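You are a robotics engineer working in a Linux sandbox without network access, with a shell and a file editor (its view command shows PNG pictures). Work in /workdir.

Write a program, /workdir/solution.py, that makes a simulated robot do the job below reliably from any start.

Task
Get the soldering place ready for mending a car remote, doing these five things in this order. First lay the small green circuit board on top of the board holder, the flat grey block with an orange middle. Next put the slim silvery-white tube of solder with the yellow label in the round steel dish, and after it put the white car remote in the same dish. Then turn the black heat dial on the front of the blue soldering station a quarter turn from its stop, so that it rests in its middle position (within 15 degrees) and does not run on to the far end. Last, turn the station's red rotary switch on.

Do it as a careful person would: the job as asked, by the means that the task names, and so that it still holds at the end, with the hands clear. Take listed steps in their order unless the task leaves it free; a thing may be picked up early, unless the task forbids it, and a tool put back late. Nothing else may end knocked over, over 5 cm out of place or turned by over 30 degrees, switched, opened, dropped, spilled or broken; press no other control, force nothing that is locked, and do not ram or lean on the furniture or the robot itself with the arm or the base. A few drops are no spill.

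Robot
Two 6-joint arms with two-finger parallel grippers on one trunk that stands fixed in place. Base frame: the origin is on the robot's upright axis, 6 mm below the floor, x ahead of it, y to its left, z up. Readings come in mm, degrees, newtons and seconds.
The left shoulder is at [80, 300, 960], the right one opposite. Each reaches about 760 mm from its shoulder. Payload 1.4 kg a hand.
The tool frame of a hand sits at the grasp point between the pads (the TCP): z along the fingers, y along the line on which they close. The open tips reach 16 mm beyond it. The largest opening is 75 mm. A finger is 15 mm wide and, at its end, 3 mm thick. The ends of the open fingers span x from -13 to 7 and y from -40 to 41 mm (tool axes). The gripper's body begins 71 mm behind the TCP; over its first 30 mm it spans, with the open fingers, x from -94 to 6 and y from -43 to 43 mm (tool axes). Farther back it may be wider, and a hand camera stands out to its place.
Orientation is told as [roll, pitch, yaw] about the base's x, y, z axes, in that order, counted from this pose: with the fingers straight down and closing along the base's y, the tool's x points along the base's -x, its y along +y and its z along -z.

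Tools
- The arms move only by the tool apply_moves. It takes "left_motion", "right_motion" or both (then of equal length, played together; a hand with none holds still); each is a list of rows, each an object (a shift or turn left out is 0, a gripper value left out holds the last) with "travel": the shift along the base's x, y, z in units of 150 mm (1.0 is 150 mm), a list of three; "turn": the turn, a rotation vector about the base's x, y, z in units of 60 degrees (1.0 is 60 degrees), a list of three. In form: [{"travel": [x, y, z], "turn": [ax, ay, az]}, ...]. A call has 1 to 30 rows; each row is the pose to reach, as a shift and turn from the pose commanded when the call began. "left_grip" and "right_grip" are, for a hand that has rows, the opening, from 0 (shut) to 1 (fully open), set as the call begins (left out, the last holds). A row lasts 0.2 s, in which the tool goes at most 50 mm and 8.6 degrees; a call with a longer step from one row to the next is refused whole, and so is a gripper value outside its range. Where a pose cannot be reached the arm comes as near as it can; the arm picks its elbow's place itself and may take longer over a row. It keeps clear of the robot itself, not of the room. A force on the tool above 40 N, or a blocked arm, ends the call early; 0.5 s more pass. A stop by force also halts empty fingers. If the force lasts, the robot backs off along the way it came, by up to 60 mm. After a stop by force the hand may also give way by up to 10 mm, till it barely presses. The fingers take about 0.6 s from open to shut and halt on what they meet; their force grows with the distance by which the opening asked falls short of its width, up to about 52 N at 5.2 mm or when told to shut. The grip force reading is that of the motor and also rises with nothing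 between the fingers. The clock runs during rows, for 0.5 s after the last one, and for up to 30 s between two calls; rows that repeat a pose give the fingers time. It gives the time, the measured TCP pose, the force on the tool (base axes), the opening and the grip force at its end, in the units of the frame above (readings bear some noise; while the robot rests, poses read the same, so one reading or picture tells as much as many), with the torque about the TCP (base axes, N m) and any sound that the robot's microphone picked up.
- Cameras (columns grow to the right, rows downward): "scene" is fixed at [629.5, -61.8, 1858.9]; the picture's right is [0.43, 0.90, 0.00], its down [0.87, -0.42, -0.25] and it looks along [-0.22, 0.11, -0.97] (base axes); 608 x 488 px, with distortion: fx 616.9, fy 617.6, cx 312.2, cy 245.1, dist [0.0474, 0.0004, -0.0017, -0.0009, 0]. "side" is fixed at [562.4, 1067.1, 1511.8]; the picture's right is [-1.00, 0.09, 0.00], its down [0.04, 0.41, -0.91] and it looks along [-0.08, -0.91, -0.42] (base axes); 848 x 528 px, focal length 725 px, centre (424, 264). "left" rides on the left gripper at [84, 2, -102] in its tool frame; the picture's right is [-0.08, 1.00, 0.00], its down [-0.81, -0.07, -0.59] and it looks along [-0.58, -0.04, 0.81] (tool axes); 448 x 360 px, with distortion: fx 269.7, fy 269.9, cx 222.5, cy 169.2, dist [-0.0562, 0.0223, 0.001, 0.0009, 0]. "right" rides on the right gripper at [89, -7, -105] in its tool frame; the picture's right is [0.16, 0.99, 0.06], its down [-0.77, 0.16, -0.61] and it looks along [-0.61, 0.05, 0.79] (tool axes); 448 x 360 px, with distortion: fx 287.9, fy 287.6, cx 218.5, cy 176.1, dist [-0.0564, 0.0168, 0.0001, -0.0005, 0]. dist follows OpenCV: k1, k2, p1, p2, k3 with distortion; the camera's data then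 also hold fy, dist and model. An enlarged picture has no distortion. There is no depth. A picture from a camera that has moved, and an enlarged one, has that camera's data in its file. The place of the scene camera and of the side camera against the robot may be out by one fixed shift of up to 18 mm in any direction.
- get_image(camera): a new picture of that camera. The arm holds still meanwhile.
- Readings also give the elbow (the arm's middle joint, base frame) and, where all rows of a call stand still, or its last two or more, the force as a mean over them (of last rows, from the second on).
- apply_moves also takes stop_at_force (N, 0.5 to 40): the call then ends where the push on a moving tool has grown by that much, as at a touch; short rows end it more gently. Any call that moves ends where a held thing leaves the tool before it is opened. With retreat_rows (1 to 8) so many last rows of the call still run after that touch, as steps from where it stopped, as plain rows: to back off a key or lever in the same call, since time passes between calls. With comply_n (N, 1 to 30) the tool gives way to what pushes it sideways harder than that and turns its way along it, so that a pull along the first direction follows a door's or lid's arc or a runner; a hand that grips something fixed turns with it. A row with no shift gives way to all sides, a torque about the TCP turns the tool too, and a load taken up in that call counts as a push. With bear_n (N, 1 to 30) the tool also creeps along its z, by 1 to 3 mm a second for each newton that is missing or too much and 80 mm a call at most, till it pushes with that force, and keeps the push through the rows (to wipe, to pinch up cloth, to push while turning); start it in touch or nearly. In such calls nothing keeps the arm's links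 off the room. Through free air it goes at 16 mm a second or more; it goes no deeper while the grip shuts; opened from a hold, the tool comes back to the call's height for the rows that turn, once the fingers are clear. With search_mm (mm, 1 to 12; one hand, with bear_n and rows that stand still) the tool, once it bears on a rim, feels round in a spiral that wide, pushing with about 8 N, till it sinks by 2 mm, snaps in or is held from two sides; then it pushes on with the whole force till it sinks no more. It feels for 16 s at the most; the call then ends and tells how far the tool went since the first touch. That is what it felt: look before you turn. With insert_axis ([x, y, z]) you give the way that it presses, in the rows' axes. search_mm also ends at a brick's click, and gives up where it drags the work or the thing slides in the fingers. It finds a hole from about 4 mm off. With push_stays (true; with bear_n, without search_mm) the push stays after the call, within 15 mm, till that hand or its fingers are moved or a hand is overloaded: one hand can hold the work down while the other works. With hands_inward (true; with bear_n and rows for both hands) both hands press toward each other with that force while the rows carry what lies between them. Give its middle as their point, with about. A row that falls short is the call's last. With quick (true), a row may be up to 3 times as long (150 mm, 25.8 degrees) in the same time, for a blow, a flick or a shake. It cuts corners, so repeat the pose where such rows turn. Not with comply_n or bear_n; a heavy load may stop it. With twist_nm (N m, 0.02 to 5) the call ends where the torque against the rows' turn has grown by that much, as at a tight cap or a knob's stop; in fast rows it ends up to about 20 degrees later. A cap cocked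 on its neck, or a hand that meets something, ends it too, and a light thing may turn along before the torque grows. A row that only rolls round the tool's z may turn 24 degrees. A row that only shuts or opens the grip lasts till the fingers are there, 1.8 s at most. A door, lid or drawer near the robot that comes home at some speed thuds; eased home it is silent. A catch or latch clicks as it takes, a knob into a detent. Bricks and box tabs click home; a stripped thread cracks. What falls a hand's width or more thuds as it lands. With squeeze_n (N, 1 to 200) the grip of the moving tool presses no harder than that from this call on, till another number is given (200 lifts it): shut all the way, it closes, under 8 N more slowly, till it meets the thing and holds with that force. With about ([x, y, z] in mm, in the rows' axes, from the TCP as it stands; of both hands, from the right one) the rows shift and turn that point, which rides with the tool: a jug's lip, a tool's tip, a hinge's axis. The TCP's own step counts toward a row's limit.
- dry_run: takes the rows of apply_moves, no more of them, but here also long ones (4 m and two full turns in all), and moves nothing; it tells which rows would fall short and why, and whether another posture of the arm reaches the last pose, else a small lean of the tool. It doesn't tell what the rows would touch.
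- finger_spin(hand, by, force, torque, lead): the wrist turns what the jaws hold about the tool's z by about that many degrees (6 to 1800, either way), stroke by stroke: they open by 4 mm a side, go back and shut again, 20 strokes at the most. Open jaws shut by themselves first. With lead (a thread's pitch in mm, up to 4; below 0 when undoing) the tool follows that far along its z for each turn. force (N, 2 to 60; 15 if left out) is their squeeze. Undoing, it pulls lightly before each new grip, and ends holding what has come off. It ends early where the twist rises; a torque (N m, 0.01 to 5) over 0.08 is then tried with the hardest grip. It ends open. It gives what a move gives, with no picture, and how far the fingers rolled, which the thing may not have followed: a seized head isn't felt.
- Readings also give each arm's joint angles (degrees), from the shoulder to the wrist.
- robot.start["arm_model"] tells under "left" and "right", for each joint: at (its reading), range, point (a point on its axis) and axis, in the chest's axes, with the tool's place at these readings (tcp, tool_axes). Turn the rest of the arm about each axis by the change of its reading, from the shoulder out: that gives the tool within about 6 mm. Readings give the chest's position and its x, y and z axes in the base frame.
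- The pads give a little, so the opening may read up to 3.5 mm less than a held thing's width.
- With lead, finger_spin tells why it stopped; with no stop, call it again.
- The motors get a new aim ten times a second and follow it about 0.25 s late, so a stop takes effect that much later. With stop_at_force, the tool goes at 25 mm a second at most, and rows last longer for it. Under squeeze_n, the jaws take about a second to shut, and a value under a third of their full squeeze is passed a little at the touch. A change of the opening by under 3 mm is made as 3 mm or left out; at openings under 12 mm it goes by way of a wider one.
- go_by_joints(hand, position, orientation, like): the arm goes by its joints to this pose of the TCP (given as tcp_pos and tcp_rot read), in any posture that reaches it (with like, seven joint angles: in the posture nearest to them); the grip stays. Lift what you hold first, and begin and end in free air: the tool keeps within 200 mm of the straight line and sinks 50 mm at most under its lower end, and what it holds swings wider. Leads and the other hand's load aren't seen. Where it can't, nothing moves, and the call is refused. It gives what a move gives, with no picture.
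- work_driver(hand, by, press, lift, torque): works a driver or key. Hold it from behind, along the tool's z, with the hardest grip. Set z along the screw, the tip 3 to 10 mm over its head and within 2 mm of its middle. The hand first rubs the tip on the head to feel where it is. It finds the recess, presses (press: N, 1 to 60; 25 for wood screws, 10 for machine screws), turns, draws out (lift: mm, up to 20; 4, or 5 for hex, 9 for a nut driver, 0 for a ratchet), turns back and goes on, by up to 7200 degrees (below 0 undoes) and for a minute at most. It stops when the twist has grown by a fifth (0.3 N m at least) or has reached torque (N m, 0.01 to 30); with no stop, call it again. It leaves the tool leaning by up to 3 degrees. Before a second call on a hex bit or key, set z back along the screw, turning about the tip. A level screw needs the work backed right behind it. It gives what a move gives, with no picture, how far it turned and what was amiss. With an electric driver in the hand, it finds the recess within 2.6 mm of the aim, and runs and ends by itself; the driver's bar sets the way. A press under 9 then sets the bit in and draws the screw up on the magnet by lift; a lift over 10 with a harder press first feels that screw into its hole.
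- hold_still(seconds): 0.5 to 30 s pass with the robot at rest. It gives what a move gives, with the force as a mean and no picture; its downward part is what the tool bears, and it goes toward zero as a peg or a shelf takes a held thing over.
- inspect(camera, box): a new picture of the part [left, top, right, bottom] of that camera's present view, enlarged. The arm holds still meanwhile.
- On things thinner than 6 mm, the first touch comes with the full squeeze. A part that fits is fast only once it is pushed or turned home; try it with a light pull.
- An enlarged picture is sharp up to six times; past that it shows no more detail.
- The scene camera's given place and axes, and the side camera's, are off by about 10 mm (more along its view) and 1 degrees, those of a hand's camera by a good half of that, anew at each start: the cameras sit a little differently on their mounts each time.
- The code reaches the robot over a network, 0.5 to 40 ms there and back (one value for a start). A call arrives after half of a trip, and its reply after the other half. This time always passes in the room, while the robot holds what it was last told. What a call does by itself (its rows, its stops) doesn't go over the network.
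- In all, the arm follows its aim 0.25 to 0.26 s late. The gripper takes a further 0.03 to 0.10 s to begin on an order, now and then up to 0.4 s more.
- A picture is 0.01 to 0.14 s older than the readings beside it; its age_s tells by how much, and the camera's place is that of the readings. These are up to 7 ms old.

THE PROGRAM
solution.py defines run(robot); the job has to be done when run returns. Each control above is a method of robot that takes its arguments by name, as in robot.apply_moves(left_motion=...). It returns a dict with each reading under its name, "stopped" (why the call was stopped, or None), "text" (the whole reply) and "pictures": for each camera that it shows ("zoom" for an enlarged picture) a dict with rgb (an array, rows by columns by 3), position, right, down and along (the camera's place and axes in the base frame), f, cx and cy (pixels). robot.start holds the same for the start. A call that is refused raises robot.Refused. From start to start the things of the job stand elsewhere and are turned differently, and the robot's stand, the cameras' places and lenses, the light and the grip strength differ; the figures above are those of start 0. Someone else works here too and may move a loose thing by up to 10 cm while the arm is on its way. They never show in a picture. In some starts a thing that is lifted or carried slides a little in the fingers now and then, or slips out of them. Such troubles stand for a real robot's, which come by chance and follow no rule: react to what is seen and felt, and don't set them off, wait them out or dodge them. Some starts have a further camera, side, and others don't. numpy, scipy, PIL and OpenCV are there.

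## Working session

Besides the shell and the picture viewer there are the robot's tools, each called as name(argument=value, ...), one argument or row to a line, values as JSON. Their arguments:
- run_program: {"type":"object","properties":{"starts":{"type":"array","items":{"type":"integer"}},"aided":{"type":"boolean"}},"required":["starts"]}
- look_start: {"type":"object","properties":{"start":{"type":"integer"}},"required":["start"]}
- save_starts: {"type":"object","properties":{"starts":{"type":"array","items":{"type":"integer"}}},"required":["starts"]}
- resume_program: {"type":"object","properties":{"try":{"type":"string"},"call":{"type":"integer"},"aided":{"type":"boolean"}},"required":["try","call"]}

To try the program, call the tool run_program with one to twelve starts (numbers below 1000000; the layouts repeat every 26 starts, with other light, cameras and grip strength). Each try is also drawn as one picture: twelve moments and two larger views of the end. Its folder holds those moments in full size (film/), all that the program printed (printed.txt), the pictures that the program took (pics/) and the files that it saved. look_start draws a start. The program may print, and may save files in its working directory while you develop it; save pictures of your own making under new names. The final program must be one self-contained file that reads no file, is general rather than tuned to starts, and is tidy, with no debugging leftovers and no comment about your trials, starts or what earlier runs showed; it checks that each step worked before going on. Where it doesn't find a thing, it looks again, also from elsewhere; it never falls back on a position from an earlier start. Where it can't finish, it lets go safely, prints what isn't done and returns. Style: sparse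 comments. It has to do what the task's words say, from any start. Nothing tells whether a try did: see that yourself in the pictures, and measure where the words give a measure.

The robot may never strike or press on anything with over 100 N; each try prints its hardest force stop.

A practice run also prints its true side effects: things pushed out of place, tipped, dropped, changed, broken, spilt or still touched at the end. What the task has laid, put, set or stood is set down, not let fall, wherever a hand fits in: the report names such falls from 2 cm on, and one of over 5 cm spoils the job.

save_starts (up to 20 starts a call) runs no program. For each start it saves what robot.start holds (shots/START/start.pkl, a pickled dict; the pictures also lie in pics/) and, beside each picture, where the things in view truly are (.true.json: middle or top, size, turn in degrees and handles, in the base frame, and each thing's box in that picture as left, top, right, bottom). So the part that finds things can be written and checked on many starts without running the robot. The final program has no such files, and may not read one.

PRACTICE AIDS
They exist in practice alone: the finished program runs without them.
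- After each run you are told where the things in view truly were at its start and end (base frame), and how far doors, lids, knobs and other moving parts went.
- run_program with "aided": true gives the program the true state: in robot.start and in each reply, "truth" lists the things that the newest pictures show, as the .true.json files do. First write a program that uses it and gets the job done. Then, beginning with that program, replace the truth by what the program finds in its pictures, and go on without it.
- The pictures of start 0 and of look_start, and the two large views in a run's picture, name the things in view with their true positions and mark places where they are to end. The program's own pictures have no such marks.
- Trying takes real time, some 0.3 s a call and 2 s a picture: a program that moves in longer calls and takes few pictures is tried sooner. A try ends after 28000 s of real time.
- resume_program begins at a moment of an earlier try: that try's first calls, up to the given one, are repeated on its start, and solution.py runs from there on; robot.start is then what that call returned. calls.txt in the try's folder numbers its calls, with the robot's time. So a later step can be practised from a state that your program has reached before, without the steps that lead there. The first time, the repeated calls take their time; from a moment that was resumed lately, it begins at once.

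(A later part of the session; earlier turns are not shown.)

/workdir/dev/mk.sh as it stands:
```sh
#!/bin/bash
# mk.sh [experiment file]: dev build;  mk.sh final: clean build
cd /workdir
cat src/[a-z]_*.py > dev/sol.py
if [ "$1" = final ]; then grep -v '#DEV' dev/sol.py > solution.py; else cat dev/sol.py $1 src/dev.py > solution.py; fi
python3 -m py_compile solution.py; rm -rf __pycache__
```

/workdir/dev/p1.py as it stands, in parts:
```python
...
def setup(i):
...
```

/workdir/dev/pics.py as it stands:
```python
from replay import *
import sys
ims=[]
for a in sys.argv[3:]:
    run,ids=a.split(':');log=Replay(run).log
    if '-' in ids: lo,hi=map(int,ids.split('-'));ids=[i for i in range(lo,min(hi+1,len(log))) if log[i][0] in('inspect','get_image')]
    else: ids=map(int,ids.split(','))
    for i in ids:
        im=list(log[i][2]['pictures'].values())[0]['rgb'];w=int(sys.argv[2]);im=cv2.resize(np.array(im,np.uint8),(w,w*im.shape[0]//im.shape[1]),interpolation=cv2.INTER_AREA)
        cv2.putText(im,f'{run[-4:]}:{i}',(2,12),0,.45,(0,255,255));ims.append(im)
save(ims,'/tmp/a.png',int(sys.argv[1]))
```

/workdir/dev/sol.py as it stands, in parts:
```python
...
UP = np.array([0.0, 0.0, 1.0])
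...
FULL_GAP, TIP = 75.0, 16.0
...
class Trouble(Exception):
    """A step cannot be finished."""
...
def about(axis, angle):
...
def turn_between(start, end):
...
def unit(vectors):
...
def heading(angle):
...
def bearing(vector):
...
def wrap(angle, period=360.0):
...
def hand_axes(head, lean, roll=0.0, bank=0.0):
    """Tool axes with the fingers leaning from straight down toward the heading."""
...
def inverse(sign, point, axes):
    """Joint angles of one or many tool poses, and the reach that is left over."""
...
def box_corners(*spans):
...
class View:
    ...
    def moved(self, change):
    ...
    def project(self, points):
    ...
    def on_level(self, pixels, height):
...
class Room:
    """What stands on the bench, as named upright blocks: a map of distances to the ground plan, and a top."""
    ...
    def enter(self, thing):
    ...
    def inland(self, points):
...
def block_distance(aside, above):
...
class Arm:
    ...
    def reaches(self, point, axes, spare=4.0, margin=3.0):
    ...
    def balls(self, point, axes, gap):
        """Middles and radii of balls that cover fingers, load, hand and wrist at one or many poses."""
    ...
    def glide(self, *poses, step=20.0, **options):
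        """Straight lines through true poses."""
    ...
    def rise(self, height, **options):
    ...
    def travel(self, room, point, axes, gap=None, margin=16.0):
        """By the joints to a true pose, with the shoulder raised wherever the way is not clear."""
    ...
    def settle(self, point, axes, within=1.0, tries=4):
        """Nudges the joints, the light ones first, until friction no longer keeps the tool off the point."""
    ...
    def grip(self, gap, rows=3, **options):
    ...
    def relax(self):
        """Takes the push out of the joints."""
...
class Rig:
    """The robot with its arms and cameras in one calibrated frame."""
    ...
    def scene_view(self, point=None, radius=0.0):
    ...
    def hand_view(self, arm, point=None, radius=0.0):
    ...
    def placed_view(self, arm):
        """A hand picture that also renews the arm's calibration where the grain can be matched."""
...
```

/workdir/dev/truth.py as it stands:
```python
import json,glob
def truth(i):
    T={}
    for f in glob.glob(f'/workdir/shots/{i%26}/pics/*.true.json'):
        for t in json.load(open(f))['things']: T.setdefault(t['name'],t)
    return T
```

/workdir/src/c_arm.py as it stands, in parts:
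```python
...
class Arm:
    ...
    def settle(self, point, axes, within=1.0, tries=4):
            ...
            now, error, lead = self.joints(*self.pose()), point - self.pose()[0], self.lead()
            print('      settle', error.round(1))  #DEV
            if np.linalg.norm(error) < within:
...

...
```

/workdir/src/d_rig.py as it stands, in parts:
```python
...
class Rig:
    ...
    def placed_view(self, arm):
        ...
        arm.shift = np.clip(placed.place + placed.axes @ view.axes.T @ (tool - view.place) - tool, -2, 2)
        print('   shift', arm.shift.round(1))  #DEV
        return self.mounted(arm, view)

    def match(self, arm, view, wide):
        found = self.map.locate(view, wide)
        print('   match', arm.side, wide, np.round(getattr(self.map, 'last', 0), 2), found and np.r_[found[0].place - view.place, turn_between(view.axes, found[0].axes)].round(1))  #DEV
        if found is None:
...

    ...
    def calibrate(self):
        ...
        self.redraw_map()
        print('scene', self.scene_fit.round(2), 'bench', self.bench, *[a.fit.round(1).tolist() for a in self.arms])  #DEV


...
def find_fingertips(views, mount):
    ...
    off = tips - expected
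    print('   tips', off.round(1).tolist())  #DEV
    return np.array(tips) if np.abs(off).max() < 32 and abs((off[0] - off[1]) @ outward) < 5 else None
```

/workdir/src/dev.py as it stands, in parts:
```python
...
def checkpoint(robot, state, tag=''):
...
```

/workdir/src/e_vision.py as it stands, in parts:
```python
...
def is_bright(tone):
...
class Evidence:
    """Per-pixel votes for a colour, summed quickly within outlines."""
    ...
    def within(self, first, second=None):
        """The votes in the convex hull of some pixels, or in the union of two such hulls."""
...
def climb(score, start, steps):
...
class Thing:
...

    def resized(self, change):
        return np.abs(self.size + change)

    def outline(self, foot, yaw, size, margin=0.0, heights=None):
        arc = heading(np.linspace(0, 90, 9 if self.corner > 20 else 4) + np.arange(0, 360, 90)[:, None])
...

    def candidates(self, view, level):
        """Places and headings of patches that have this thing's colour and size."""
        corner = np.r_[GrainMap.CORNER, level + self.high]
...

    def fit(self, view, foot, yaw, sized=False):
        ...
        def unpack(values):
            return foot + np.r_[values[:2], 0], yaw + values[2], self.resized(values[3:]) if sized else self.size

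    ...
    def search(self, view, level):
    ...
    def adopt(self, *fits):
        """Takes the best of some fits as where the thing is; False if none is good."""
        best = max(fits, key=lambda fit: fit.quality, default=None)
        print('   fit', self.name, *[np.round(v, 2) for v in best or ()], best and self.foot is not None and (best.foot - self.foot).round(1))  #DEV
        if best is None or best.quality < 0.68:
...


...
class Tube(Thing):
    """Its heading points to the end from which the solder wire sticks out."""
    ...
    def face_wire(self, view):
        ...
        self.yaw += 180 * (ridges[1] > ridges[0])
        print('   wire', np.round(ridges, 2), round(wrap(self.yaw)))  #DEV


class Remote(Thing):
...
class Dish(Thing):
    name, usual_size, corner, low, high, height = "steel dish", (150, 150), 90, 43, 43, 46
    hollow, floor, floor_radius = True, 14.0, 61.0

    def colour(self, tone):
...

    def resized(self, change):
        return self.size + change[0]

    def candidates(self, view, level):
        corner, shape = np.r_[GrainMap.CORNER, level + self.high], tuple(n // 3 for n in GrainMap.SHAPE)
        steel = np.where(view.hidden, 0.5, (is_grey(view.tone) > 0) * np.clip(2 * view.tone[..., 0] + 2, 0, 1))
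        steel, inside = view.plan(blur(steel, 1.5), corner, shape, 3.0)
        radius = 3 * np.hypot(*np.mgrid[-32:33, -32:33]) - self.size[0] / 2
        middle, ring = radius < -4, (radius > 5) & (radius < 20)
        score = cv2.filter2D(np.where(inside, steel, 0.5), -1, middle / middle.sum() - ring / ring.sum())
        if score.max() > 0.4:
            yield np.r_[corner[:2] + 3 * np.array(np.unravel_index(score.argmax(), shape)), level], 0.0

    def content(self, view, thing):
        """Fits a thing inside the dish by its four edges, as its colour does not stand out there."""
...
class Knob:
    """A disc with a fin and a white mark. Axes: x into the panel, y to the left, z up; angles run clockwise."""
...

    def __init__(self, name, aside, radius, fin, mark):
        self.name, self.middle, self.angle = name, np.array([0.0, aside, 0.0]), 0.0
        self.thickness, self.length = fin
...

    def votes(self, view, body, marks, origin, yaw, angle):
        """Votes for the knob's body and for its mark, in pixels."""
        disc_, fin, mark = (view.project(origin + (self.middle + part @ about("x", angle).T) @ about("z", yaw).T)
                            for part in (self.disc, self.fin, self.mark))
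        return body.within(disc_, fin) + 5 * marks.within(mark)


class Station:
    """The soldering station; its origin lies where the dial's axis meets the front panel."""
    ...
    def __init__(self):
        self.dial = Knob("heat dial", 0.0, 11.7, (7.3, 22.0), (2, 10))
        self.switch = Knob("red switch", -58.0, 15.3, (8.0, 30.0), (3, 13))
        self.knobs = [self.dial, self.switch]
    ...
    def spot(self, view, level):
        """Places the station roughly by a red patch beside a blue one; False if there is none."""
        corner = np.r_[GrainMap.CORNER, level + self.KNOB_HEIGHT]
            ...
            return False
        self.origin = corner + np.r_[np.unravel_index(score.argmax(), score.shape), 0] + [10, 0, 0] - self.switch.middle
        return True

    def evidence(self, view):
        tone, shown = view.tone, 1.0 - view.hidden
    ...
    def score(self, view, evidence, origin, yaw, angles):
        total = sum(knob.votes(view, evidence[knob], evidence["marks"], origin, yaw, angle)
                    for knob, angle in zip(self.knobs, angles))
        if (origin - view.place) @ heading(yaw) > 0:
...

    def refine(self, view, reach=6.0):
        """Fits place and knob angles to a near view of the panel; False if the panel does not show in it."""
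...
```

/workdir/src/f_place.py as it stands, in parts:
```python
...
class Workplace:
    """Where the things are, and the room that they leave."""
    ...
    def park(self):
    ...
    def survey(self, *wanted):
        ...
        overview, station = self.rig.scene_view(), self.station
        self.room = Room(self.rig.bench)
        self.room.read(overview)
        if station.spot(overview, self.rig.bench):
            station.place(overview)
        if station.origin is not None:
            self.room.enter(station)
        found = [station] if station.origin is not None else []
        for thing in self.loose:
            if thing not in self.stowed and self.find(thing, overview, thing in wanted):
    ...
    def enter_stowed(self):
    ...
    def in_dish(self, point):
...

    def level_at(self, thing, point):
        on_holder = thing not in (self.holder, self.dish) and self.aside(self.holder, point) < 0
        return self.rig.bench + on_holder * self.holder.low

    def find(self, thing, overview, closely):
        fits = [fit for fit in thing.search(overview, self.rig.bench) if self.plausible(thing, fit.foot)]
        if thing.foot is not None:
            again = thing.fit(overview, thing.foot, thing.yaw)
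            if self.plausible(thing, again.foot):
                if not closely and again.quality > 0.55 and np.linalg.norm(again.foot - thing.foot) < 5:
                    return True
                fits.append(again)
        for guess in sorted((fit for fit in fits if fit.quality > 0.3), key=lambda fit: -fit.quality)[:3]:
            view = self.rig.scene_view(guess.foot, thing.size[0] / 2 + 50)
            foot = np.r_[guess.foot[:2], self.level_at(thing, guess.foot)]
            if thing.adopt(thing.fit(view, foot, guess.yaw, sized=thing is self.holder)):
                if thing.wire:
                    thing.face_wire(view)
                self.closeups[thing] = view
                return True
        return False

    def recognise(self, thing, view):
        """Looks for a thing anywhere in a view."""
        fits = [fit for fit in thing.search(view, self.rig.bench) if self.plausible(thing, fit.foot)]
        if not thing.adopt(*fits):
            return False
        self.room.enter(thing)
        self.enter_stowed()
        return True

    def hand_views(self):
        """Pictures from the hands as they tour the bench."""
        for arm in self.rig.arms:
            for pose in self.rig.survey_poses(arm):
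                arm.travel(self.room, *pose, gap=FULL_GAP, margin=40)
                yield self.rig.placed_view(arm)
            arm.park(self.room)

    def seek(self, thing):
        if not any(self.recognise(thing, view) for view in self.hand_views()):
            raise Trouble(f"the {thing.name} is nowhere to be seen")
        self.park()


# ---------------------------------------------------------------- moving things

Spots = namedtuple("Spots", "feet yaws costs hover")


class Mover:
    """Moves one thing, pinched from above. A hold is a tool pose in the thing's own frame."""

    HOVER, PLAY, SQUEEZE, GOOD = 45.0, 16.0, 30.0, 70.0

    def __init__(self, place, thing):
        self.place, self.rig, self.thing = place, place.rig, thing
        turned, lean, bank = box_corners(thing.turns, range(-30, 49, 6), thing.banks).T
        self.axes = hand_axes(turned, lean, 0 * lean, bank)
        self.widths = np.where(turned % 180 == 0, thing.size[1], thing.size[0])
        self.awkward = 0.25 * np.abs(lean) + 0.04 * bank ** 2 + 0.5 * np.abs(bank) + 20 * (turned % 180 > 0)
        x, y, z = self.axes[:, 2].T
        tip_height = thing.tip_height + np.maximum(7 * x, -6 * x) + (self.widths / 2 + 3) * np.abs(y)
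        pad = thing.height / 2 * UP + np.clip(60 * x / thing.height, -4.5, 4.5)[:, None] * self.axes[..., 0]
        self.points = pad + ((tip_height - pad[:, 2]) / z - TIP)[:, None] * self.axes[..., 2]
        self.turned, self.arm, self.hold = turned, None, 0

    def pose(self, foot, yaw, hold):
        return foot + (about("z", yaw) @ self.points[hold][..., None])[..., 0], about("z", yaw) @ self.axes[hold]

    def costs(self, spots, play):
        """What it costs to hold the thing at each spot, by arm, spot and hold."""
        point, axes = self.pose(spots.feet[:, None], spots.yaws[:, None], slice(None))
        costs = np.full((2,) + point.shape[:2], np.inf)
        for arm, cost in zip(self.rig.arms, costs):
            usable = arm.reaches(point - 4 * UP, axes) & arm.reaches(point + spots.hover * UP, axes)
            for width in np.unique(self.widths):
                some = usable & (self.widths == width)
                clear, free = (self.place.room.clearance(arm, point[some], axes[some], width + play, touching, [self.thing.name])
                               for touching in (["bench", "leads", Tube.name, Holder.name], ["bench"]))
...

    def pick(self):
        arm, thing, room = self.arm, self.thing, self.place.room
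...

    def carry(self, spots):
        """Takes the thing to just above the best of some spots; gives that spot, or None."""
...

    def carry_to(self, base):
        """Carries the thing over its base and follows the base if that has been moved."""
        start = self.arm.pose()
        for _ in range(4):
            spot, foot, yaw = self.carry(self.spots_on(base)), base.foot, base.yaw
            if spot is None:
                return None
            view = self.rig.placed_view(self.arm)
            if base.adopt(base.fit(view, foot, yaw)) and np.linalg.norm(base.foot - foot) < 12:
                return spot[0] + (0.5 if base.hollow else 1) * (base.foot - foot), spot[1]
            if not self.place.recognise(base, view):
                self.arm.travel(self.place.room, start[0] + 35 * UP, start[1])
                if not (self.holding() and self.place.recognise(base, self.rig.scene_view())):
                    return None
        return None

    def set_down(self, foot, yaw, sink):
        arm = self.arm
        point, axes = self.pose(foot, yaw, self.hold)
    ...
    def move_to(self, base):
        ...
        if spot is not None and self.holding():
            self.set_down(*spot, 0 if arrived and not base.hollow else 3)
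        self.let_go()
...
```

```bash
cd /workdir && python3 - <<'E'
p='src/e_vision.py';s=open(p).read()
s=s.replace('''    def candidates(self, view, level):
        """Places and headings of patches''','''    def holds(self):
        """Tool poses in the thing's own frame that pinch it from above, with widths and a cost."""
        turned, lean, bank = box_corners(self.turns, range(-30, 49, 6), self.banks).T
        axes, widths = hand_axes(turned, lean, 0 * lean, bank), np.where(turned % 180 == 0, self.size[1], self.size[0])
        x, y, z = axes[:, 2].T
        tip_height = self.tip_height + np.maximum(7 * x, -6 * x) + (widths / 2 + 3) * np.abs(y)
        pad = self.height / 2 * UP + np.clip(60 * x / self.height, -4.5, 4.5)[:, None] * axes[..., 0]
        points = pad + ((tip_height - pad[:, 2]) / z - TIP)[:, None] * axes[..., 2]
        return points, axes, widths, 0.25 * np.abs(lean) + 0.04 * bank ** 2 + np.abs(bank) + 20 * (turned % 180 > 0)

    def candidates(self, view, level):
        """Places and headings of patches''')
s=s.replace("hollow, floor, floor_radius = True, 14.0, 61.0\n","hollow, floor, floor_radius, slope, press = True, 14.0, 62.0, 15.0, 0.0\n")
s=s.replace('''        return self.size + change[0]
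''','''        return self.size + change[0]

    def fit(self, view, foot, yaw, sized=False):
        return super().fit(view, foot, yaw)._replace(yaw=0.0)

    def holds(self):
        side, around, lean = box_corners([-1, 1], range(0, 360, 15), range(-24, 43, 6)).T
        axes = hand_axes(around - 90 * side, lean, 0 * lean, -side * self.slope)
        wall = (self.size[0] / 2 - 3) * heading(around) + (self.high - 6) * UP
        return wall - 10 * axes[..., 2], axes, 0 * lean + 4.0, 0.5 * np.abs(lean)
''')
s=s.replace('''    def resized(self, change):
        return self.size + change[0]

''','').replace('''    def resized(self, change):
        return np.abs(self.size + change)

''','').replace("self.resized(values[3:]) if sized","np.abs(self.size + values[3:]) if sized")
s=s.replace('''    def __init__(self, name, aside, radius, fin, mark):
        self.name, self.middle, self.angle = name, np.array([0.0, aside, 0.0]), 0.0''','''    def __init__(self, name, aside, radius, fin, mark, travel):
        self.name, self.middle, self.angle, self.travel = name, np.array([0.0, aside, 0.0]), 0.0, travel''')
s=s.replace('''    def votes(self, view, body, marks, origin, yaw, angle):
        """Votes for the knob's body and for its mark, in pixels."""
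        disc_, fin, mark = (view.project(origin + (self.middle + part @ about("x", angle).T) @ about("z", yaw).T)
                            for part in (self.disc, self.fin, self.mark))
        return body.within(disc_, fin) + 5 * marks.within(mark)
''','''    def pixels(self, view, origin, yaw, angle):
        return [view.project(origin + (self.middle + part @ about("x", angle).T) @ about("z", yaw).T)
                for part in (self.disc, self.fin, self.mark)]

    def votes(self, view, evidence, origin, yaw, angle):
        *body, mark = self.pixels(view, origin, yaw, angle)
        return evidence[self].within(*body) + 5 * evidence["marks"].within(mark)
''')
s=s.replace("(7.3, 22.0), (2, 10))","(7.3, 22.0), (2, 10), 180.0)").replace("(8.0, 30.0), (3, 13))","(8.0, 30.0), (3, 13), 90.0)")
s=s.replace('''        total = sum(knob.votes(view, evidence[knob], evidence["marks"], origin, yaw, angle)
                    for knob, angle in zip(self.knobs, angles))''','''        total = sum(knob.votes(view, evidence, origin, yaw, angle) for knob, angle in zip(self.knobs, angles))''')
a=s.index('    def refine(self, view, reach=6.0):')
s=s[:a]+'''    def refine(self, view, reach):
        """Fits the place to a near view of the panel. Gives the knobs' angles, or None if they are not there."""
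        evidence, seen = self.evidence(view), Evidence(1.0 - view.hidden)

        def score(values):
            return self.score(view, evidence, self.origin + values[:3], self.yaw + values[3], values[4:])

        steps = np.linspace(-reach, reach, 5)
        best = max(box_corners(steps, steps, [-4, 0, 4], [0], *[[knob.angle] for knob in self.knobs]), key=score)
        for _ in range(2):
            best[:4] = climb(lambda values: score(np.r_[values, best[4:]]), best[:4], [1.5] * 4)
            for k, knob in enumerate(self.knobs):
                best[4 + k] = max(np.arange(-6, knob.travel + 8, 4), key=lambda angle: knob.votes(
                    view, evidence, self.origin + best[:3], self.yaw + best[3], angle))
            best = climb(score, best, [0.7] * 4 + [4, 4])
        origin, yaw = self.origin + best[:3], self.yaw + best[3]
        bodies = [knob.pixels(view, origin, yaw, angle)[:2] for knob, angle in zip(self.knobs, best[4:])]
        shares = [evidence[knob].within(*body) / (seen.within(*body) + 100) for knob, body in zip(self.knobs, bodies)]
        print('   station moved by', best.round(1), np.round(shares, 2))  #DEV
        if shares[0] < 0.05 or shares[1] < 0.4 or np.linalg.norm(best[:4]) > 2 * reach + 6:
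            return None
        self.origin, self.yaw = origin, yaw
        return best[4:]

'''
open(p,'w').write(s)

p='src/f_place.py';s=open(p).read()
a=s.index('    def level_at(self');b=s.index('    def hand_views')
s=s[:a]+'''    def level_at(self, thing, point):
        if thing in (self.holder, self.dish):
            return self.rig.bench
        return self.rig.bench + self.holder.low * (self.aside(self.holder, point) < 0) + self.dish.floor * self.in_dish(point)

    def clear_view(self, thing, view):
        """The view without the floor and the other things, from which a grey thing would not stand out."""
        if not thing.grey:
            return view
        beyond = self.room.inland(view.on_level(view.pixels(), self.rig.bench)) < 3
        doubtful = (beyond & (is_bright(view.tone) < 0)).astype(np.uint8)
        for other in self.loose:
            if other is not thing and other.name in self.room.blocks and other not in self.stowed:
                pixels = view.project(other.hull())
                if np.abs(pixels).max() < 5000:
                    cv2.fillConvexPoly(doubtful, cv2.convexHull(pixels.astype(np.int32)), 1)
        view = view.moved(np.zeros(6))
        view.hidden = view.hidden | (doubtful > 0) & ~view.wood
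        return view

    def fits(self, thing, view):
        return [fit for fit in thing.search(self.clear_view(thing, view), self.rig.bench) if self.plausible(thing, fit.foot)]

    def find(self, thing, overview, closely):
        fits = []
        if thing.foot is not None:
            again = thing.fit(self.clear_view(thing, overview), thing.foot, thing.yaw)
            if self.plausible(thing, again.foot):
                if not closely and again.quality > 0.55 and np.linalg.norm(again.foot - thing.foot) < 5:
                    return True
                fits.append(again)
        for guess in sorted(fits + self.fits(thing, overview), key=lambda fit: -fit.quality)[:3]:
            if guess.quality < 0.3:
                break
            view = self.rig.scene_view(guess.foot, thing.size[0] / 2 + 50)
            foot = np.r_[guess.foot[:2], self.level_at(thing, guess.foot)]
            if thing.adopt(thing.fit(self.clear_view(thing, view), foot, guess.yaw, sized=thing is self.holder)):
                if thing.wire:
                    thing.face_wire(view)
                self.closeups[thing] = view
                return True
        return False

    def confirm(self, thing, view):
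        """Refines a thing's place by a hand's view; False, and no change, if it is not about there."""
        fit = thing.fit(self.clear_view(thing, view), thing.foot, thing.yaw)
        print('   confirm', thing.name, round(fit.quality, 2), (fit.foot - thing.foot).round(1), round(fit.yaw - thing.yaw, 1))  #DEV
        if fit.quality < 0.6 or np.linalg.norm(fit.foot - thing.foot) > 10 or abs(fit.yaw - thing.yaw) > 10:
            return False
        change, ray = fit.foot - thing.foot, unit(thing.foot - view.place) * [1, 1, 0]
        thing.foot = thing.foot + 0.8 * (change - ray * (change @ ray))
        return True

    def recognise(self, thing, view):
        """Looks for a thing anywhere in a view."""
        if not thing.adopt(*self.fits(thing, view)):
            return False
        self.room.enter(thing)
        self.enter_stowed()
        return True

'''+s[b:]
s=s.replace('''        self.room = Room(self.rig.bench)
        self.room.read(overview)
''','''        self.room, self.closeups = Room(self.rig.bench), {}
        self.room.read(overview)
''')
a=s.index('    def seek(self');b=s.index('    def pose(self, foot')
s=s[:a]+'''    def seek(self, thing):
        for view in self.hand_views():
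            if self.recognise(thing, view):
                self.closeups[thing] = view
                return self.park()
        raise Trouble(f"the {thing.name} is nowhere to be seen")

    def rests_on(self, thing, base):
        view = self.closeups[base]
        if base.hollow:
            return thing.adopt(base.content(view, thing))
        fit = thing.fit(view, base.foot + base.floor * UP, base.yaw)
        return np.linalg.norm((fit.foot - base.foot)[:2]) < 11 and thing.adopt(fit)

    def stow(self, thing, base):
        """Puts a thing on or in a base, trying again until the cameras show it there."""
        mover, released = Mover(self, thing), False
        for tries_left in range(9, -1, -1):
            found = self.survey(thing, base)
            if base not in found:
                self.seek(base)
            if (thing not in found or not base.hollow) and self.rests_on(thing, base):
                break
            if released and base.hollow and thing not in found:
                break
            if not tries_left:
                raise Trouble(f"the {thing.name} could not be brought to the {base.name}")
            if thing not in found:
                self.seek(thing)
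            released = mover.move_to(base)
            self.holder.laden = True
        self.stowed[thing] = base, thing.foot - base.foot
        self.enter_stowed()


# ---------------------------------------------------------------- moving things

Spots = namedtuple("Spots", "feet yaws costs hover")


class Mover:
    """Moves one thing by one of its holds."""

    HOVER, PLAY, SQUEEZE, GOOD = 45.0, 16.0, 32.0, 70.0

    def __init__(self, place, thing):
        self.place, self.rig, self.thing = place, place.rig, thing
        self.points, self.axes, self.widths, self.awkward = thing.holds()
        self.arm, self.hold, self.doubted = None, 0, np.zeros(3)

'''+s[b:]
a=s.index('    def pick(self):');b=s.index('    def carry(self, spots)')
s=s[:a]+'''    def pick(self, lift=24.0):
        arm, thing, room = self.arm, self.thing, self.place.room
        point, axes = self.pose(thing.foot, thing.yaw, self.hold)
        if not arm.travel(room, point + self.HOVER * UP, axes, gap=FULL_GAP):
            return False
        if not self.place.confirm(thing, self.rig.placed_view(arm)) and np.linalg.norm(thing.foot - self.doubted) > 3:
            self.doubted = thing.foot
            return False
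        point, axes = self.pose(thing.foot, thing.yaw, self.hold)
        above = point + min(thing.height + 6, 22) * UP
        if arm.glide((above, axes), step=10, gap=self.widths[self.hold] + self.PLAY):
            arm.settle(above, axes, 1.5, 2)
            if arm.glide((point - thing.press * UP, axes), step=5) and np.linalg.norm(arm.pose()[0] - point) < 7:
                arm.grip(0, 7, squeeze_n=self.SQUEEZE)
        print('   shut', arm.gap, (arm.pose()[0] - point).round(1))  #DEV
        if self.holding():
            hull = (thing.hull() - point) @ axes
            arm.load = np.insert(np.r_[hull, (hull + hull.mean(0)) / 2], 3, 1.0, 1)
            del room.blocks[thing.name]
            arm.rise(lift)
        if not self.holding():
            self.awkward += 15 * (np.linalg.norm(self.axes - self.axes[self.hold], axis=(1, 2)) < 0.35)
        return self.holding()

'''+s[b:]
a=s.index('    def carry_to(self');b=s.index('    def set_down')
s=s[:a]+'''    def carry_to(self, base):
        """Carries the thing over its base and follows the base if that has been moved."""
        start, trusted = self.arm.pose(), False
        for _ in range(4):
            spot, foot = self.carry(self.spots_on(base)), base.foot
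            if spot is None:
                return None
            view = self.rig.placed_view(self.arm)
            if self.place.confirm(base, view) or trusted:
                return spot[0] + base.foot - foot, spot[1]
            if not self.place.recognise(base, view):
                self.arm.travel(self.place.room, start[0] + 30 * UP, start[1])
                if not (self.holding() and self.place.recognise(base, self.rig.scene_view())):
                    return None
                trusted = np.linalg.norm(base.foot - foot) < 5
        return None

'''+s[b:]
s=s.replace("self.set_down(*spot, 0 if arrived and not base.hollow else 3)","self.set_down(*spot, 0 if arrived and not base.hollow else 2)")
s=s.rstrip('\n')+'''

    def shift_costs(self, offsets):
        """What it costs to shift the thing by each offset without turning it, by arm, offset and hold."""
        thing, room = self.thing, self.place.room
        ways = thing.foot + np.linspace(0, 1, 5)[:, None, None] * offsets
        space = room.distance(ways, ["bench", "leads", thing.name, Tube.name, Remote.name]) - thing.size[0] / 2
        free = (space.min(0) >= np.minimum(space[0], 8)) & (room.inland(ways[-1]) >= min(room.inland(thing.foot), 50))
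        spots = Spots(ways[-1], np.full(len(offsets), thing.yaw), np.where(free, 0, np.inf), 20.0)
        return self.costs(self.here(), self.PLAY) + self.costs(spots, self.PLAY)

    def shift(self, offset):
        """Lifts the thing just clear of the bench and sets it down a little way off."""
        costs = self.shift_costs(offset[None])[:, 0]
        print('shift', self.thing.name, offset.round(), 'cost', costs.min().round())  #DEV
        if costs.min() > 6 * self.GOOD:
            raise Trouble(f"the {self.thing.name} cannot be shifted")
        side, self.hold = np.unravel_index(costs.argmin(), costs.shape)
        self.arm = self.rig.arms[side]
        if self.pick(11.0):
            point, axes = self.pose(self.thing.foot + offset, self.thing.yaw, self.hold)
            self.arm.glide((point + 11 * UP, axes), (point, axes), step=5)
            print('   shifted', (self.arm.pose()[0] - point).round(1), self.arm.gap)  #DEV
            self.arm.relax()
        self.let_go()

'''
open(p,'w').write(s)
E
cat > src/g_knobs.py <<'E'

# ---------------------------------------------------------------- working the knobs

def crowding(clear):
    return np.where(clear < 3, 1e4, 0.5 * np.maximum(11 - clear, 0) ** 2)


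class Stroke:
    """The directions from which an arm can pinch a knob's fin while that goes through some angles and places.

    With an even quarter the fingers lie on the fin's faces, with an odd one on its ends.
    """

    HEADS, PITCHES = np.meshgrid(np.arange(-40, 41, 5.0), np.arange(12, 49, 1.5), indexing="ij")
    SWAY = np.add.outer([2.0, 0, 2], [1.5, 0.5, 0, 0.5, 1.5])
    BACK = 16.0

    def __init__(self, place, arm, knob, quarter, angles, offsets, unfinished):
        station = place.station
        self.arm, self.knob, self.dish, self.ends = arm, knob, place.dish, quarter % 2
        self.span, self.middle = (knob.thickness, knob.length)[self.ends], station.point(knob.middle)
        self.unfinished = unfinished
        fin = about("x", angles - 90 * quarter)[:, None, None]
        z = hand_axes(self.HEADS, 90 - self.PITCHES)[..., 2] + 0 * fin[..., 2]
        y = unit(unit(fin[..., 1] - z * np.sum(z * fin[..., 1], -1, keepdims=True)) + unit(np.cross(fin[..., 2], z)))
        x = np.cross(y, z)
        lead = np.maximum(-7 * x[..., :1], 6 * x[..., :1]) + (self.span / 2 + 2) * np.abs(y[..., :1])
        local = knob.middle + [4.5 - Knob.FRONT, 0, 0] + z * ((8 - lead) / z[..., :1] - TIP)
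        self.points = station.point(local) + offsets[:, None, None]
        self.axes = about("z", station.yaw) @ np.stack([x, y, z], -1)
        tilt, rake = np.degrees(np.arcsin([np.abs(y[..., 0]), -x[..., 0]]))
        tilt[0] += 8 * (not self.ends)
        self.usable = (tilt < (34, 23)[self.ends]) & (rake > -25) & (rake < 43 - 18 * np.abs(x[..., 1]))
        self.usable &= arm.reaches(self.points, self.axes, 3, 2)
        points, axes = self.points[self.usable], self.axes[self.usable]
        middles, radii = arm.balls(points, axes, self.span + 14)
        middles, self.radii = middles[:, radii > 6], np.tile(radii[radii > 6], 2)
        self.middles = np.concatenate([middles, middles - self.BACK * axes[:, None, :, 2]], 1)
        clear = place.room.distance(self.middles, [Station.name, Dish.name, Tube.name, Remote.name, "leads"]) - self.radii
        stretch = np.maximum(14 - inverse(arm.sign, points, axes)[1], 0)
        self.costs = (0.04, 0.08)[self.ends] * np.maximum(tilt - (15, 8)[self.ends], 0) ** 2 + 1e4 * ~self.usable
        self.costs[self.usable] += crowding(clear.min(1)) + 0.15 * stretch ** 2

    def totals(self, dish_foot):
        """The least cost of getting to each step in each direction."""
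        off = self.middles - dish_foot
        clear = block_distance(np.hypot(off[..., 0], off[..., 1]) - self.dish.size[0] / 2, off[..., 2] - self.dish.height)
        totals = self.costs.copy()
        totals[self.usable] += crowding((clear - self.radii).min(1) - 1)
        for step in range(1, len(totals)):
            totals[step] += ndimage.grey_erosion(totals[step - 1], structure=-self.SWAY, mode="nearest")
        return totals + self.unfinished[:, None, None]

    def cost(self, dish_foot):
        return self.totals(dish_foot).min()

    def poses(self):
        totals = self.totals(self.dish.foot)
        steps = [np.unravel_index(totals.argmin(), totals.shape)]
        while steps[0][0]:
            step, head, pitch = steps[0]
            near = np.pad(totals[step - 1], ((1, 1), (2, 2)), constant_values=np.inf)[head:head + 3, pitch:pitch + 5]
            row, column = np.unravel_index((near + self.SWAY).argmin(), near.shape)
            steps.insert(0, (step - 1, head + row - 1, pitch + column - 2))
        print('   stroke', self.arm.side, self.knob.name, 'ends' * self.ends, totals.min().round(), [(int(self.HEADS[s[1:]]), int(self.PITCHES[s[1:]])) for s in steps])  #DEV
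        return [(self.points[step], self.axes[step]) for step in steps]


class Panel:
    """Turns the knobs. Where the hand does not fit in or reach, it first shifts the dish or draws the station nearer."""

    ON, LIMIT, KEEP_DISH, KEEP_STATION = 90.0, 2000.0, 42.0, 32.0

    def __init__(self, place):
        self.place, self.rig, self.station, self.dish = place, place.rig, place.station, place.dish
        self.displaced = {self.dish: np.zeros(3), self.station: np.zeros(3)}
        self.mover = Mover(place, place.dish)
        self.failures = np.zeros(2)

    def feasible(self, strokes):
        return [stroke for stroke in strokes if stroke.cost(np.zeros(3)) < self.LIMIT]

    def turns(self, knob, offset):
        strokes = []
        for quarter, arm in itertools.product(range(3), self.rig.arms):
            angles = np.linspace(knob.angle + (self.ON - knob.angle) * (0.09, 0.03)[quarter % 2], self.ON, 10)
            short = np.abs(angles - self.ON)
            unfinished = np.where(short < 0.36 * abs(self.ON - knob.angle), 0.05 * short ** 2, 1e4)
            unfinished += 30 * (quarter % 2) + 80 * self.failures[quarter % 2]
            if abs(angles[0] - 90 * quarter) < 110:
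                strokes.append(Stroke(self.place, arm, knob, quarter, angles, offset[None], unfinished))
        return self.feasible(strokes)

    def drags(self, offset):
        strokes, offsets = [], np.linspace(0, 1, 4)[:, None] * offset
        for knob, quarter, arm in itertools.product(self.station.knobs, range(-1, 3), self.rig.arms):
            already_set = knob is self.station.dial and knob.angle > 45
            unfinished = np.r_[[1e4] * 3, 40 * already_set]
            if abs(knob.angle - 90 * quarter) < 110:
                strokes.append(Stroke(self.place, arm, knob, quarter, np.full(4, knob.angle), offsets, unfinished))
        return self.feasible(strokes)

    def plan_room(self, knobs):
        """The cheapest offsets of dish and station with which the knobs can be turned."""
        lengths, angles = np.r_[[[0, 0]], box_corners([20, 38, 60, 80, 100, 130], range(0, 360, 30))].T
        shifts = lengths[:, None] * heading(angles)
        must_return = np.linalg.norm(shifts + self.displaced[self.dish], axis=1) > self.KEEP_DISH - 3
        efforts = np.r_[0, (35 + 0.4 * lengths + 90 * must_return + 0.3 * self.mover.shift_costs(shifts).min((0, 2)))[1:]]
        best = self.LIMIT, None, None
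        for distance, aside in [(0, 0), *itertools.product(range(20, 101, 10), (-15, 10))]:
            pull, effort = -distance * heading(aside), (45 + 1.2 * distance) * (distance > 0)
            if effort > best[0]:
                break
            groups = [self.turns(knob, pull) for knob in knobs] + ([self.drags(pull)] if distance else [])
            floors = [min((stroke.cost(np.zeros(3)) for stroke in group), default=np.inf) for group in groups]
            for k in np.argsort(efforts):
                total = effort + efforts[k] + sum(floors)
                for group, floor in zip(groups, floors):
                    if total < best[0]:
                        total += min(stroke.cost(self.dish.foot + shifts[k]) for stroke in group) - floor
                if total < best[0]:
                    best = total, shifts[k], pull
        print('room', *[v is not None and np.round(v) for v in best])  #DEV
        if best[1] is None:
            raise Trouble("no hand can get at the station's knobs")
        return best[1:]

    def survey(self):
        found = self.place.survey(self.dish)
        if self.station not in found:
            raise Trouble("the soldering station is nowhere to be seen")
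        if self.dish not in found:
            self.place.seek(self.dish)

    def track(self, action, *arguments):
        """Runs an action and notes how far it has displaced dish and station."""
        before = {thing: thing.hull().mean(0) for thing in self.displaced}
        outcome = action(*arguments)
        self.survey()
        for thing in self.displaced:
            self.displaced[thing] += (thing.hull().mean(0) - before[thing]) * [1, 1, 0]
        print('   displaced', *[v[:2].round() for v in self.displaced.values()], 'yaw', round(self.station.yaw))  #DEV
        return outcome

    def read(self, arm, reach):
        middle = self.station.point(self.station.switch.middle / 2 + 18 * UP)
        return self.station.refine(self.rig.hand_view(arm, middle, 68), reach)

    def read_angles(self, arm):
        angles = self.read(arm, 8.0)
        if angles is None:
            return False
        for knob, angle in zip(self.station.knobs, angles):
            knob.angle = angle - wrap(angle, 90) * (abs(wrap(angle, 90)) < 11)
        return True

    def work(self, strokes):
        """Runs the best of some strokes. True if the knobs' angles could be read after it."""
        stroke = min(strokes, key=lambda stroke: stroke.cost(self.dish.foot), default=None)
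        if stroke is None or stroke.cost(self.dish.foot) > self.LIMIT:
            return False
        arm, knob, poses, angle, wide = stroke.arm, stroke.knob, stroke.poses(), stroke.knob.angle, stroke.span + 13

        def pose(step, back=0.0, up=0.0):
            point, axes = poses[step]
            return point + self.station.point(knob.middle) - stroke.middle - back * axes[:, 2] + up * UP, axes

        if not arm.travel(self.place.room, *pose(0, 30, 40), gap=wide):
            return False
        self.rig.placed_view(arm)
        if not self.read_angles(arm) or abs(knob.angle - angle) > 15:
            return False
        if arm.glide(pose(0, Stroke.BACK, 20), pose(0, Stroke.BACK, 2), step=8) and self.read(arm, 3.0) is not None:
            if arm.glide(pose(0), step=5):
                arm.settle(*pose(0), 1.2, 2)
                arm.relax()
                arm.grip(0, 7, squeeze_n=(18, 30)[stroke.ends] + 8 * self.failures.sum())
        print('   pinched', arm.gap, (arm.pose()[0] - pose(0)[0]).round(1))  #DEV
        if not arm.adrift and stroke.span - 5 < arm.gap < wide - 2:
            arm.glide(*map(pose, range(1, len(poses))), step=6)
            print('   worked', arm.gap, (arm.pose()[0] - pose(-1)[0]).round(1), turn_between(pose(-1)[1], arm.pose()[1]).round(1))  #DEV
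            self.station.origin = self.station.origin + stroke.carried(arm.pose()[0] - pose(0)[0])
        arm.relax()
        arm.grip(wide + 3)
        point, axes = arm.pose()
        arm.glide((point - Stroke.BACK * axes[:, 2], axes), (point - 30 * axes[:, 2] + 35 * UP, axes), step=8)
        return self.read_angles(arm)

    def turn_on(self, knob):
        """Brings a knob to a quarter turn from its stop."""
        self.failures[:] = 0
        for _ in range(10):
            shift, pull = self.plan_room(self.station.knobs[self.station.knobs.index(knob):])
            if shift.any():
                self.track(self.mover.shift, shift)
            elif pull.any():
                self.track(self.work, self.drags(pull))
            elif self.track(self.work, self.turns(knob, pull)) and abs(knob.angle - self.ON) < 11:
                return
        raise Trouble(f"the {knob.name} does not turn")

    def tidy(self):
        """Puts back what had to be moved far."""
        for _ in range(4):
            if np.linalg.norm(self.displaced[self.station]) > self.KEEP_STATION:
                ways = (self.drags(-share * self.displaced[self.station]) for share in (1.0, 0.85, 0.7, 0.5))
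                self.track(self.work, next((strokes for strokes in ways if any(
                    stroke.cost(self.dish.foot) < 200 for stroke in strokes)), []))
        for _ in range(4):
            if np.linalg.norm(self.displaced[self.dish]) > self.KEEP_DISH:
                ways = box_corners(*[range(-24, 25, 8)] * 2, [0])
                costs = self.mover.shift_costs(ways - self.displaced[self.dish]).min((0, 2)) + 2 * np.linalg.norm(ways, axis=1)
                self.track(self.mover.shift, ways[costs.argmin()] - self.displaced[self.dish])
        for thing, offset in self.displaced.items():
            if np.linalg.norm(offset) > 48:
                raise Trouble(f"the {thing.name} is not back in its place")

E
python3 - <<'E'
p='/workdir/src/g_knobs.py';s=open(p).read()
s=s.replace("        self.unfinished = unfinished\n","        self.unfinished, self.way = unfinished, offsets[-1] - offsets[0]\n")
s=s.replace("            self.station.origin = self.station.origin + stroke.carried(arm.pose()[0] - pose(0)[0])\n","            if stroke.way.any():\n                self.station.origin = self.station.origin + (arm.pose()[0] - pose(0)[0]) * [1, 1, 0]\n")
open(p,'w').write(s)
E
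cat > src/h_run.py <<'E'

# ---------------------------------------------------------------- the job

def run(robot):
    rig = Rig(robot)
    place = Workplace(rig)
    panel = Panel(place)
    steps = [("calibrating the cameras", rig.calibrate),
             ("the board on the holder", place.stow, place.board, place.holder),
             ("the solder in the dish", place.stow, place.tube, place.dish),
             ("the remote in the dish", place.stow, place.remote, place.dish),
             ("the heat dial in its middle position", panel.turn_on, place.station.dial),
             ("the red switch on", panel.turn_on, place.station.switch)]
    for done, (_, action, *arguments) in enumerate(steps):
        if not attempt(action, *arguments):
            print("Not done:", ", ".join(step[0] for step in steps[done:]))
            break
        checkpoint(robot, panel, str(done))  #DEV
    attempt(panel.tidy)
    attempt(place.park)


def attempt(action, *arguments):
    try:
        action(*arguments)
    except Trouble as trouble:
        print("Gave up:", trouble)
        return False
    return True
E
dev/mk.sh; cd dev; cat > k5.py <<'E'
from p1 import *
for i in map(int,sys.argv[1:]):
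    pl=setup(i);t0=time.time()
    for t in(pl.tube,pl.remote,pl.board): del pl.room.blocks[t.name]
    P=Panel(pl);b=io.StringIO()
    with contextlib.redirect_stdout(b):
      try:
        sh,pu=P.plan_room(pl.station.knobs);pl.dish.foot=pl.dish.foot+sh
        for g in [P.turns(k,pu) for k in pl.station.knobs]+([P.drags(pu)] if pu.any() else []):
            s=min(g,key=lambda s:s.cost(pl.dish.foot));T=s.totals(pl.dish.foot);print(s.arm.side[0],s.knob.name[-4:],'AB'[s.ends],round(T.min()),np.unravel_index(T.argmin(),T.shape)[0])
      except Trouble as e: print(e)
    print(i,b.getvalue().replace('\n',' | '),round(time.time()-t0),'s',flush=True)
E
(python3 k5.py $(seq 0 12) > /tmp/o1 & python3 k5.py $(seq 13 25) > /tmp/o2; wait); cat /tmp/o1 /tmp/o2 | tr -s ' '
```

```text
0 room 216.0 [ 0. 38. 0.] [-48. 13. -0.] | l dial A 17 9 | l itch A 17 9 | l dial B 27 3 | 5 s
1 room 146.0 [19. 33. 0.] [-20. -3. -0.] | l dial A 18 9 | l itch A 9 9 | l dial A 0 3 | 4 s
2 room 222.0 [ 0. 20. 0.] [-69. -12. -0.] | r dial A 15 9 | r itch A 8 9 | l dial B 27 3 | 5 s
3 room 69.0 [33. 19. 0.] [0. 0. 0.] | l dial A 8 9 | l itch A 11 9 | 1 s
4 room 231.0 [ 0. 38. 0.] [-59. -10. -0.] | r dial A 12 9 | r itch A 8 9 | l itch B 44 3 | 7 s
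5 room 42.0 [0. 0. 0.] [0. 0. 0.] | l dial A 9 9 | r itch A 33 9 | 1 s
6 room 211.0 [0. 0. 0.] [0. 0. 0.] | l dial B 112 6 | r itch A 99 9 | 6 s
7 room 381.0 [-33. 19. 0.] [-89. -16. -0.] | l dial B 127 7 | r itch A 19 9 | l dial B 32 3 | 3 s
8 room 204.0 [0. 0. 0.] [-89. -16. -0.] | l dial A 12 9 | l itch A 8 9 | l dial B 31 3 | 6 s
9 room 295.0 [ 0. 20. 0.] [-98. -17. -0.] | r dial A 14 9 | r itch A 7 9 | r itch B 64 3 | 6 s
10 room 251.0 [ 0. 38. 0.] [-79. -14. -0.] | l dial A 12 9 | l itch A 11 9 | l dial B 36 3 | 6 s
11 room 196.0 [-130. 0. 0.] [0. 0. 0.] | l dial A 7 9 | l itch A 12 9 | 7 s
12 room 315.0 [ 65. 113. 0.] [-39. -7. -0.] | r dial A 10 9 | r itch A 7 9 | r itch A 27 3 | 12 s
13 room 131.0 [19. 33. 0.] [0. 0. 0.] | l dial A 67 9 | l itch A 14 9 | 3 s
14 room 319.0 [ 65. 113. 0.] [-39. 10. -0.] | l dial A 13 9 | r itch A 8 9 | l dial B 29 3 | 12 s
15 room 335.0 [ 0. 38. 0.] [-98. -17. -0.] | l dial A 48 9 | r itch A 35 9 | l dial B 36 3 | 3 s
16 room 263.0 [ 0. 38. 0.] [-89. -16. -0.] | l dial A 11 9 | l itch A 21 9 | l dial B 28 3 | 4 s
17 room 163.0 [19. 33. 0.] [-20. -3. -0.] | l dial A 14 9 | l itch A 14 9 | l dial A 16 3 | 4 s
18 room 231.0 [ 0. 38. 0.] [-69. -12. -0.] | l dial A 8 9 | l itch A 8 9 | l dial B 36 3 | 7 s
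19 room 402.0 [ 0. 100. 0.] [-97. 26. -0.] | l dial A 12 9 | l itch A 29 9 | l dial B 32 3 | 4 s
20 room 113.0 [-17. 10. 0.] [0. 0. 0.] | l dial A 11 9 | l itch A 59 9 | 2 s
21 room 215.0 [0. 0. 0.] [-89. -16. -0.] | l dial A 9 9 | l itch A 19 9 | l dial B 34 3 | 4 s
22 room 17.0 [0. 0. 0.] [0. 0. 0.] | l dial A 10 9 | l itch A 8 9 | 1 s
23 room 213.0 [ 0. 38. 0.] [-49. -9. -0.] | l dial A 15 9 | l itch A 9 9 | l itch A 33 3 | 7 s
24 room 189.0 [-19. 33. 0.] [-39. -7. -0.] | r dial A 11 9 | r itch A 9 9 | l dial A 26 3 | 7 s
25 room 66.0 [-19. 33. 0.] [0. 0. 0.] | l dial A 6 9 | l itch A 9 9 | 1 s
```

```bash
cd /workdir && python3 - <<'E'
p='src/g_knobs.py';s=open(p).read()
s=s.replace('''    def plan_room(self, knobs):
        """The cheapest offsets of dish and station with which the knobs can be turned."""
''','''    def plan_room(self):
        """The cheapest offsets of dish and station with which the knobs can be turned."""
        knobs = [knob for knob in self.station.knobs if knob.angle != self.ON]
''')
s=s.replace('''            groups = [self.turns(knob, pull)''','''            if distance and self.place.room.distance(self.station.hull() + pull, ["bench", "leads", Station.name]).min() < 8:
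                continue
            groups = [self.turns(knob, pull)''').replace('["bench", "leads", Station.name]).min() < 8','["bench", *NEAR_PANEL]).min() < 8')
s=s.replace('[Station.name, Dish.name, Tube.name, Remote.name, "leads"]) - self.radii','NEAR_PANEL) - self.radii')
s=s.replace("def crowding(clear):",'NEAR_PANEL = [Station.name, Dish.name, Tube.name, Remote.name, "leads"]\n\n\ndef crowding(clear):')
s=s.replace('''            for k in np.argsort(efforts):
                total = effort + efforts[k] + sum(floors)
''','''            apart = self.place.aside(self.station, self.dish.foot + shifts - pull) - self.dish.size[0] / 2
            for k in np.argsort(efforts):
                total = effort + efforts[k] + sum(floors) + crowding(apart[k] - 8) * (distance + k > 0)
''')
s=s.replace('''            knob.angle = angle - wrap(angle, 90) * (abs(wrap(angle, 90)) < 11)''','''            knob.angle = 90.0 * round(angle / 90) if abs(wrap(angle, 90)) < 11 else angle''')
s=s.replace('''        """Runs the best of some strokes. True if the knobs' angles could be read after it."""''','''        """Runs the best of some strokes, and reads the knobs' angles before and after it."""''')
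a=s.index('    def work(self');b=s.index('    def tidy')
w=s[a:b].replace("return False","return").replace("        return self.read_angles(arm)\n",'''        if self.read_angles(arm) and not stroke.way.any() and knob.angle != self.ON:
            self.failures[stroke.ends] += 1
''')
w=w[:w.index('        for _ in range(10):')]+'''        for tries_left in range(10, -1, -1):
            if knob.angle == self.ON:
                return
            if not tries_left:
                raise Trouble(f"the {knob.name} does not turn")
            shift, pull = self.plan_room()
            if shift.any():
                self.track(self.mover.shift, shift)
            else:
                self.track(self.work, self.drags(pull) if pull.any() else self.turns(knob, pull))

'''
s=s[:a]+w+s[b:]
s=s.replace("        outcome = action(*arguments)\n","        action(*arguments)\n").replace("        return outcome\n","")
a=s.index('    def survey(self');b=s.index('    def track')
s=s[:a]+s[b:]
s=s.replace("        self.survey()\n","        if self.dish not in self.place.survey(self.dish):\n            self.place.seek(self.dish)\n")
s=s.replace('''        return self.station.refine(self.rig.hand_view(arm, middle, 68), reach)
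''','''        view = self.rig.hand_view(arm, middle, 68)
        print('   truth', [(t['now'], t['pivot'], round(bearing(t['axis']))) for n, t in self.rig.robot.truth.items() if n.endswith(('heat dial', 'station switch'))])  #DEV
        return self.station.refine(view, reach)
''')
open(p,'w').write(s)
p='src/f_place.py';s=open(p).read()
s=s.replace('''        if station.spot(overview, self.rig.bench):
            station.place(overview)
        if station.origin is not None:
            self.room.enter(station)
        found = [station] if station.origin is not None else []
''','''        if not station.spot(overview, self.rig.bench) and station.origin is None:
            if not any(station.spot(view, self.rig.bench) for view in self.hand_views()):
                raise Trouble("the soldering station is nowhere to be seen")
            self.park()
        self.room.enter(station)
        found = [station]
''')
open(p,'w').write(s)
p='src/e_vision.py';s=open(p).read()
s=s.replace('''- self.switch.middle
        return True
''','''- self.switch.middle
        self.place(view)
        return True
''').replace("Places the station roughly by a red patch","Finds the station by a red patch")
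s=s.replace("        print('   fit', self.name,","        if best is None or best.quality < 0.85 or self.foot is not None and np.linalg.norm(best.foot - self.foot) > 4: print('   fit', self.name,")
s=s.replace("        print('   wire',","        if max(ridges) < 3 * min(ridges) + 0.1: print('   wire',")
open(p,'w').write(s)
p='src/c_arm.py';s=open(p).read()
s=s.replace("            print('      settle', error.round(1))","            if np.linalg.norm(error) > 4: print('      settle', error.round(1))")
open(p,'w').write(s)
p='src/d_rig.py';s=open(p).read()
s=s.replace("        print('   shift', arm.shift.round(1))  #DEV\n","").replace("        print('   match', arm.side,","        if found is None: print('   match', arm.side,")
s=s.replace("print('scene', self.scene_fit.round(2), 'bench', self.bench, *[a.fit.round(1).tolist() for a in self.arms])","print('scene', self.scene_fit.round(1), len(self.tips))").replace("    print('   tips', off.round(1).tolist())  #DEV\n","")
open(p,'w').write(s)
E
dev/mk.sh
cat > dev/out.sh <<'E'
#!/bin/bash
for r in "$@"; do echo "== $r"; grep -v '^$' /workdir/runs/$r/printed.txt | tr -s ' ' | sed 's/\[ /[/g;s/, /,/g;s/\.0\b//g' | cut -c1-200; done
E
chmod +x dev/out.sh
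```

```text
(no output)
```

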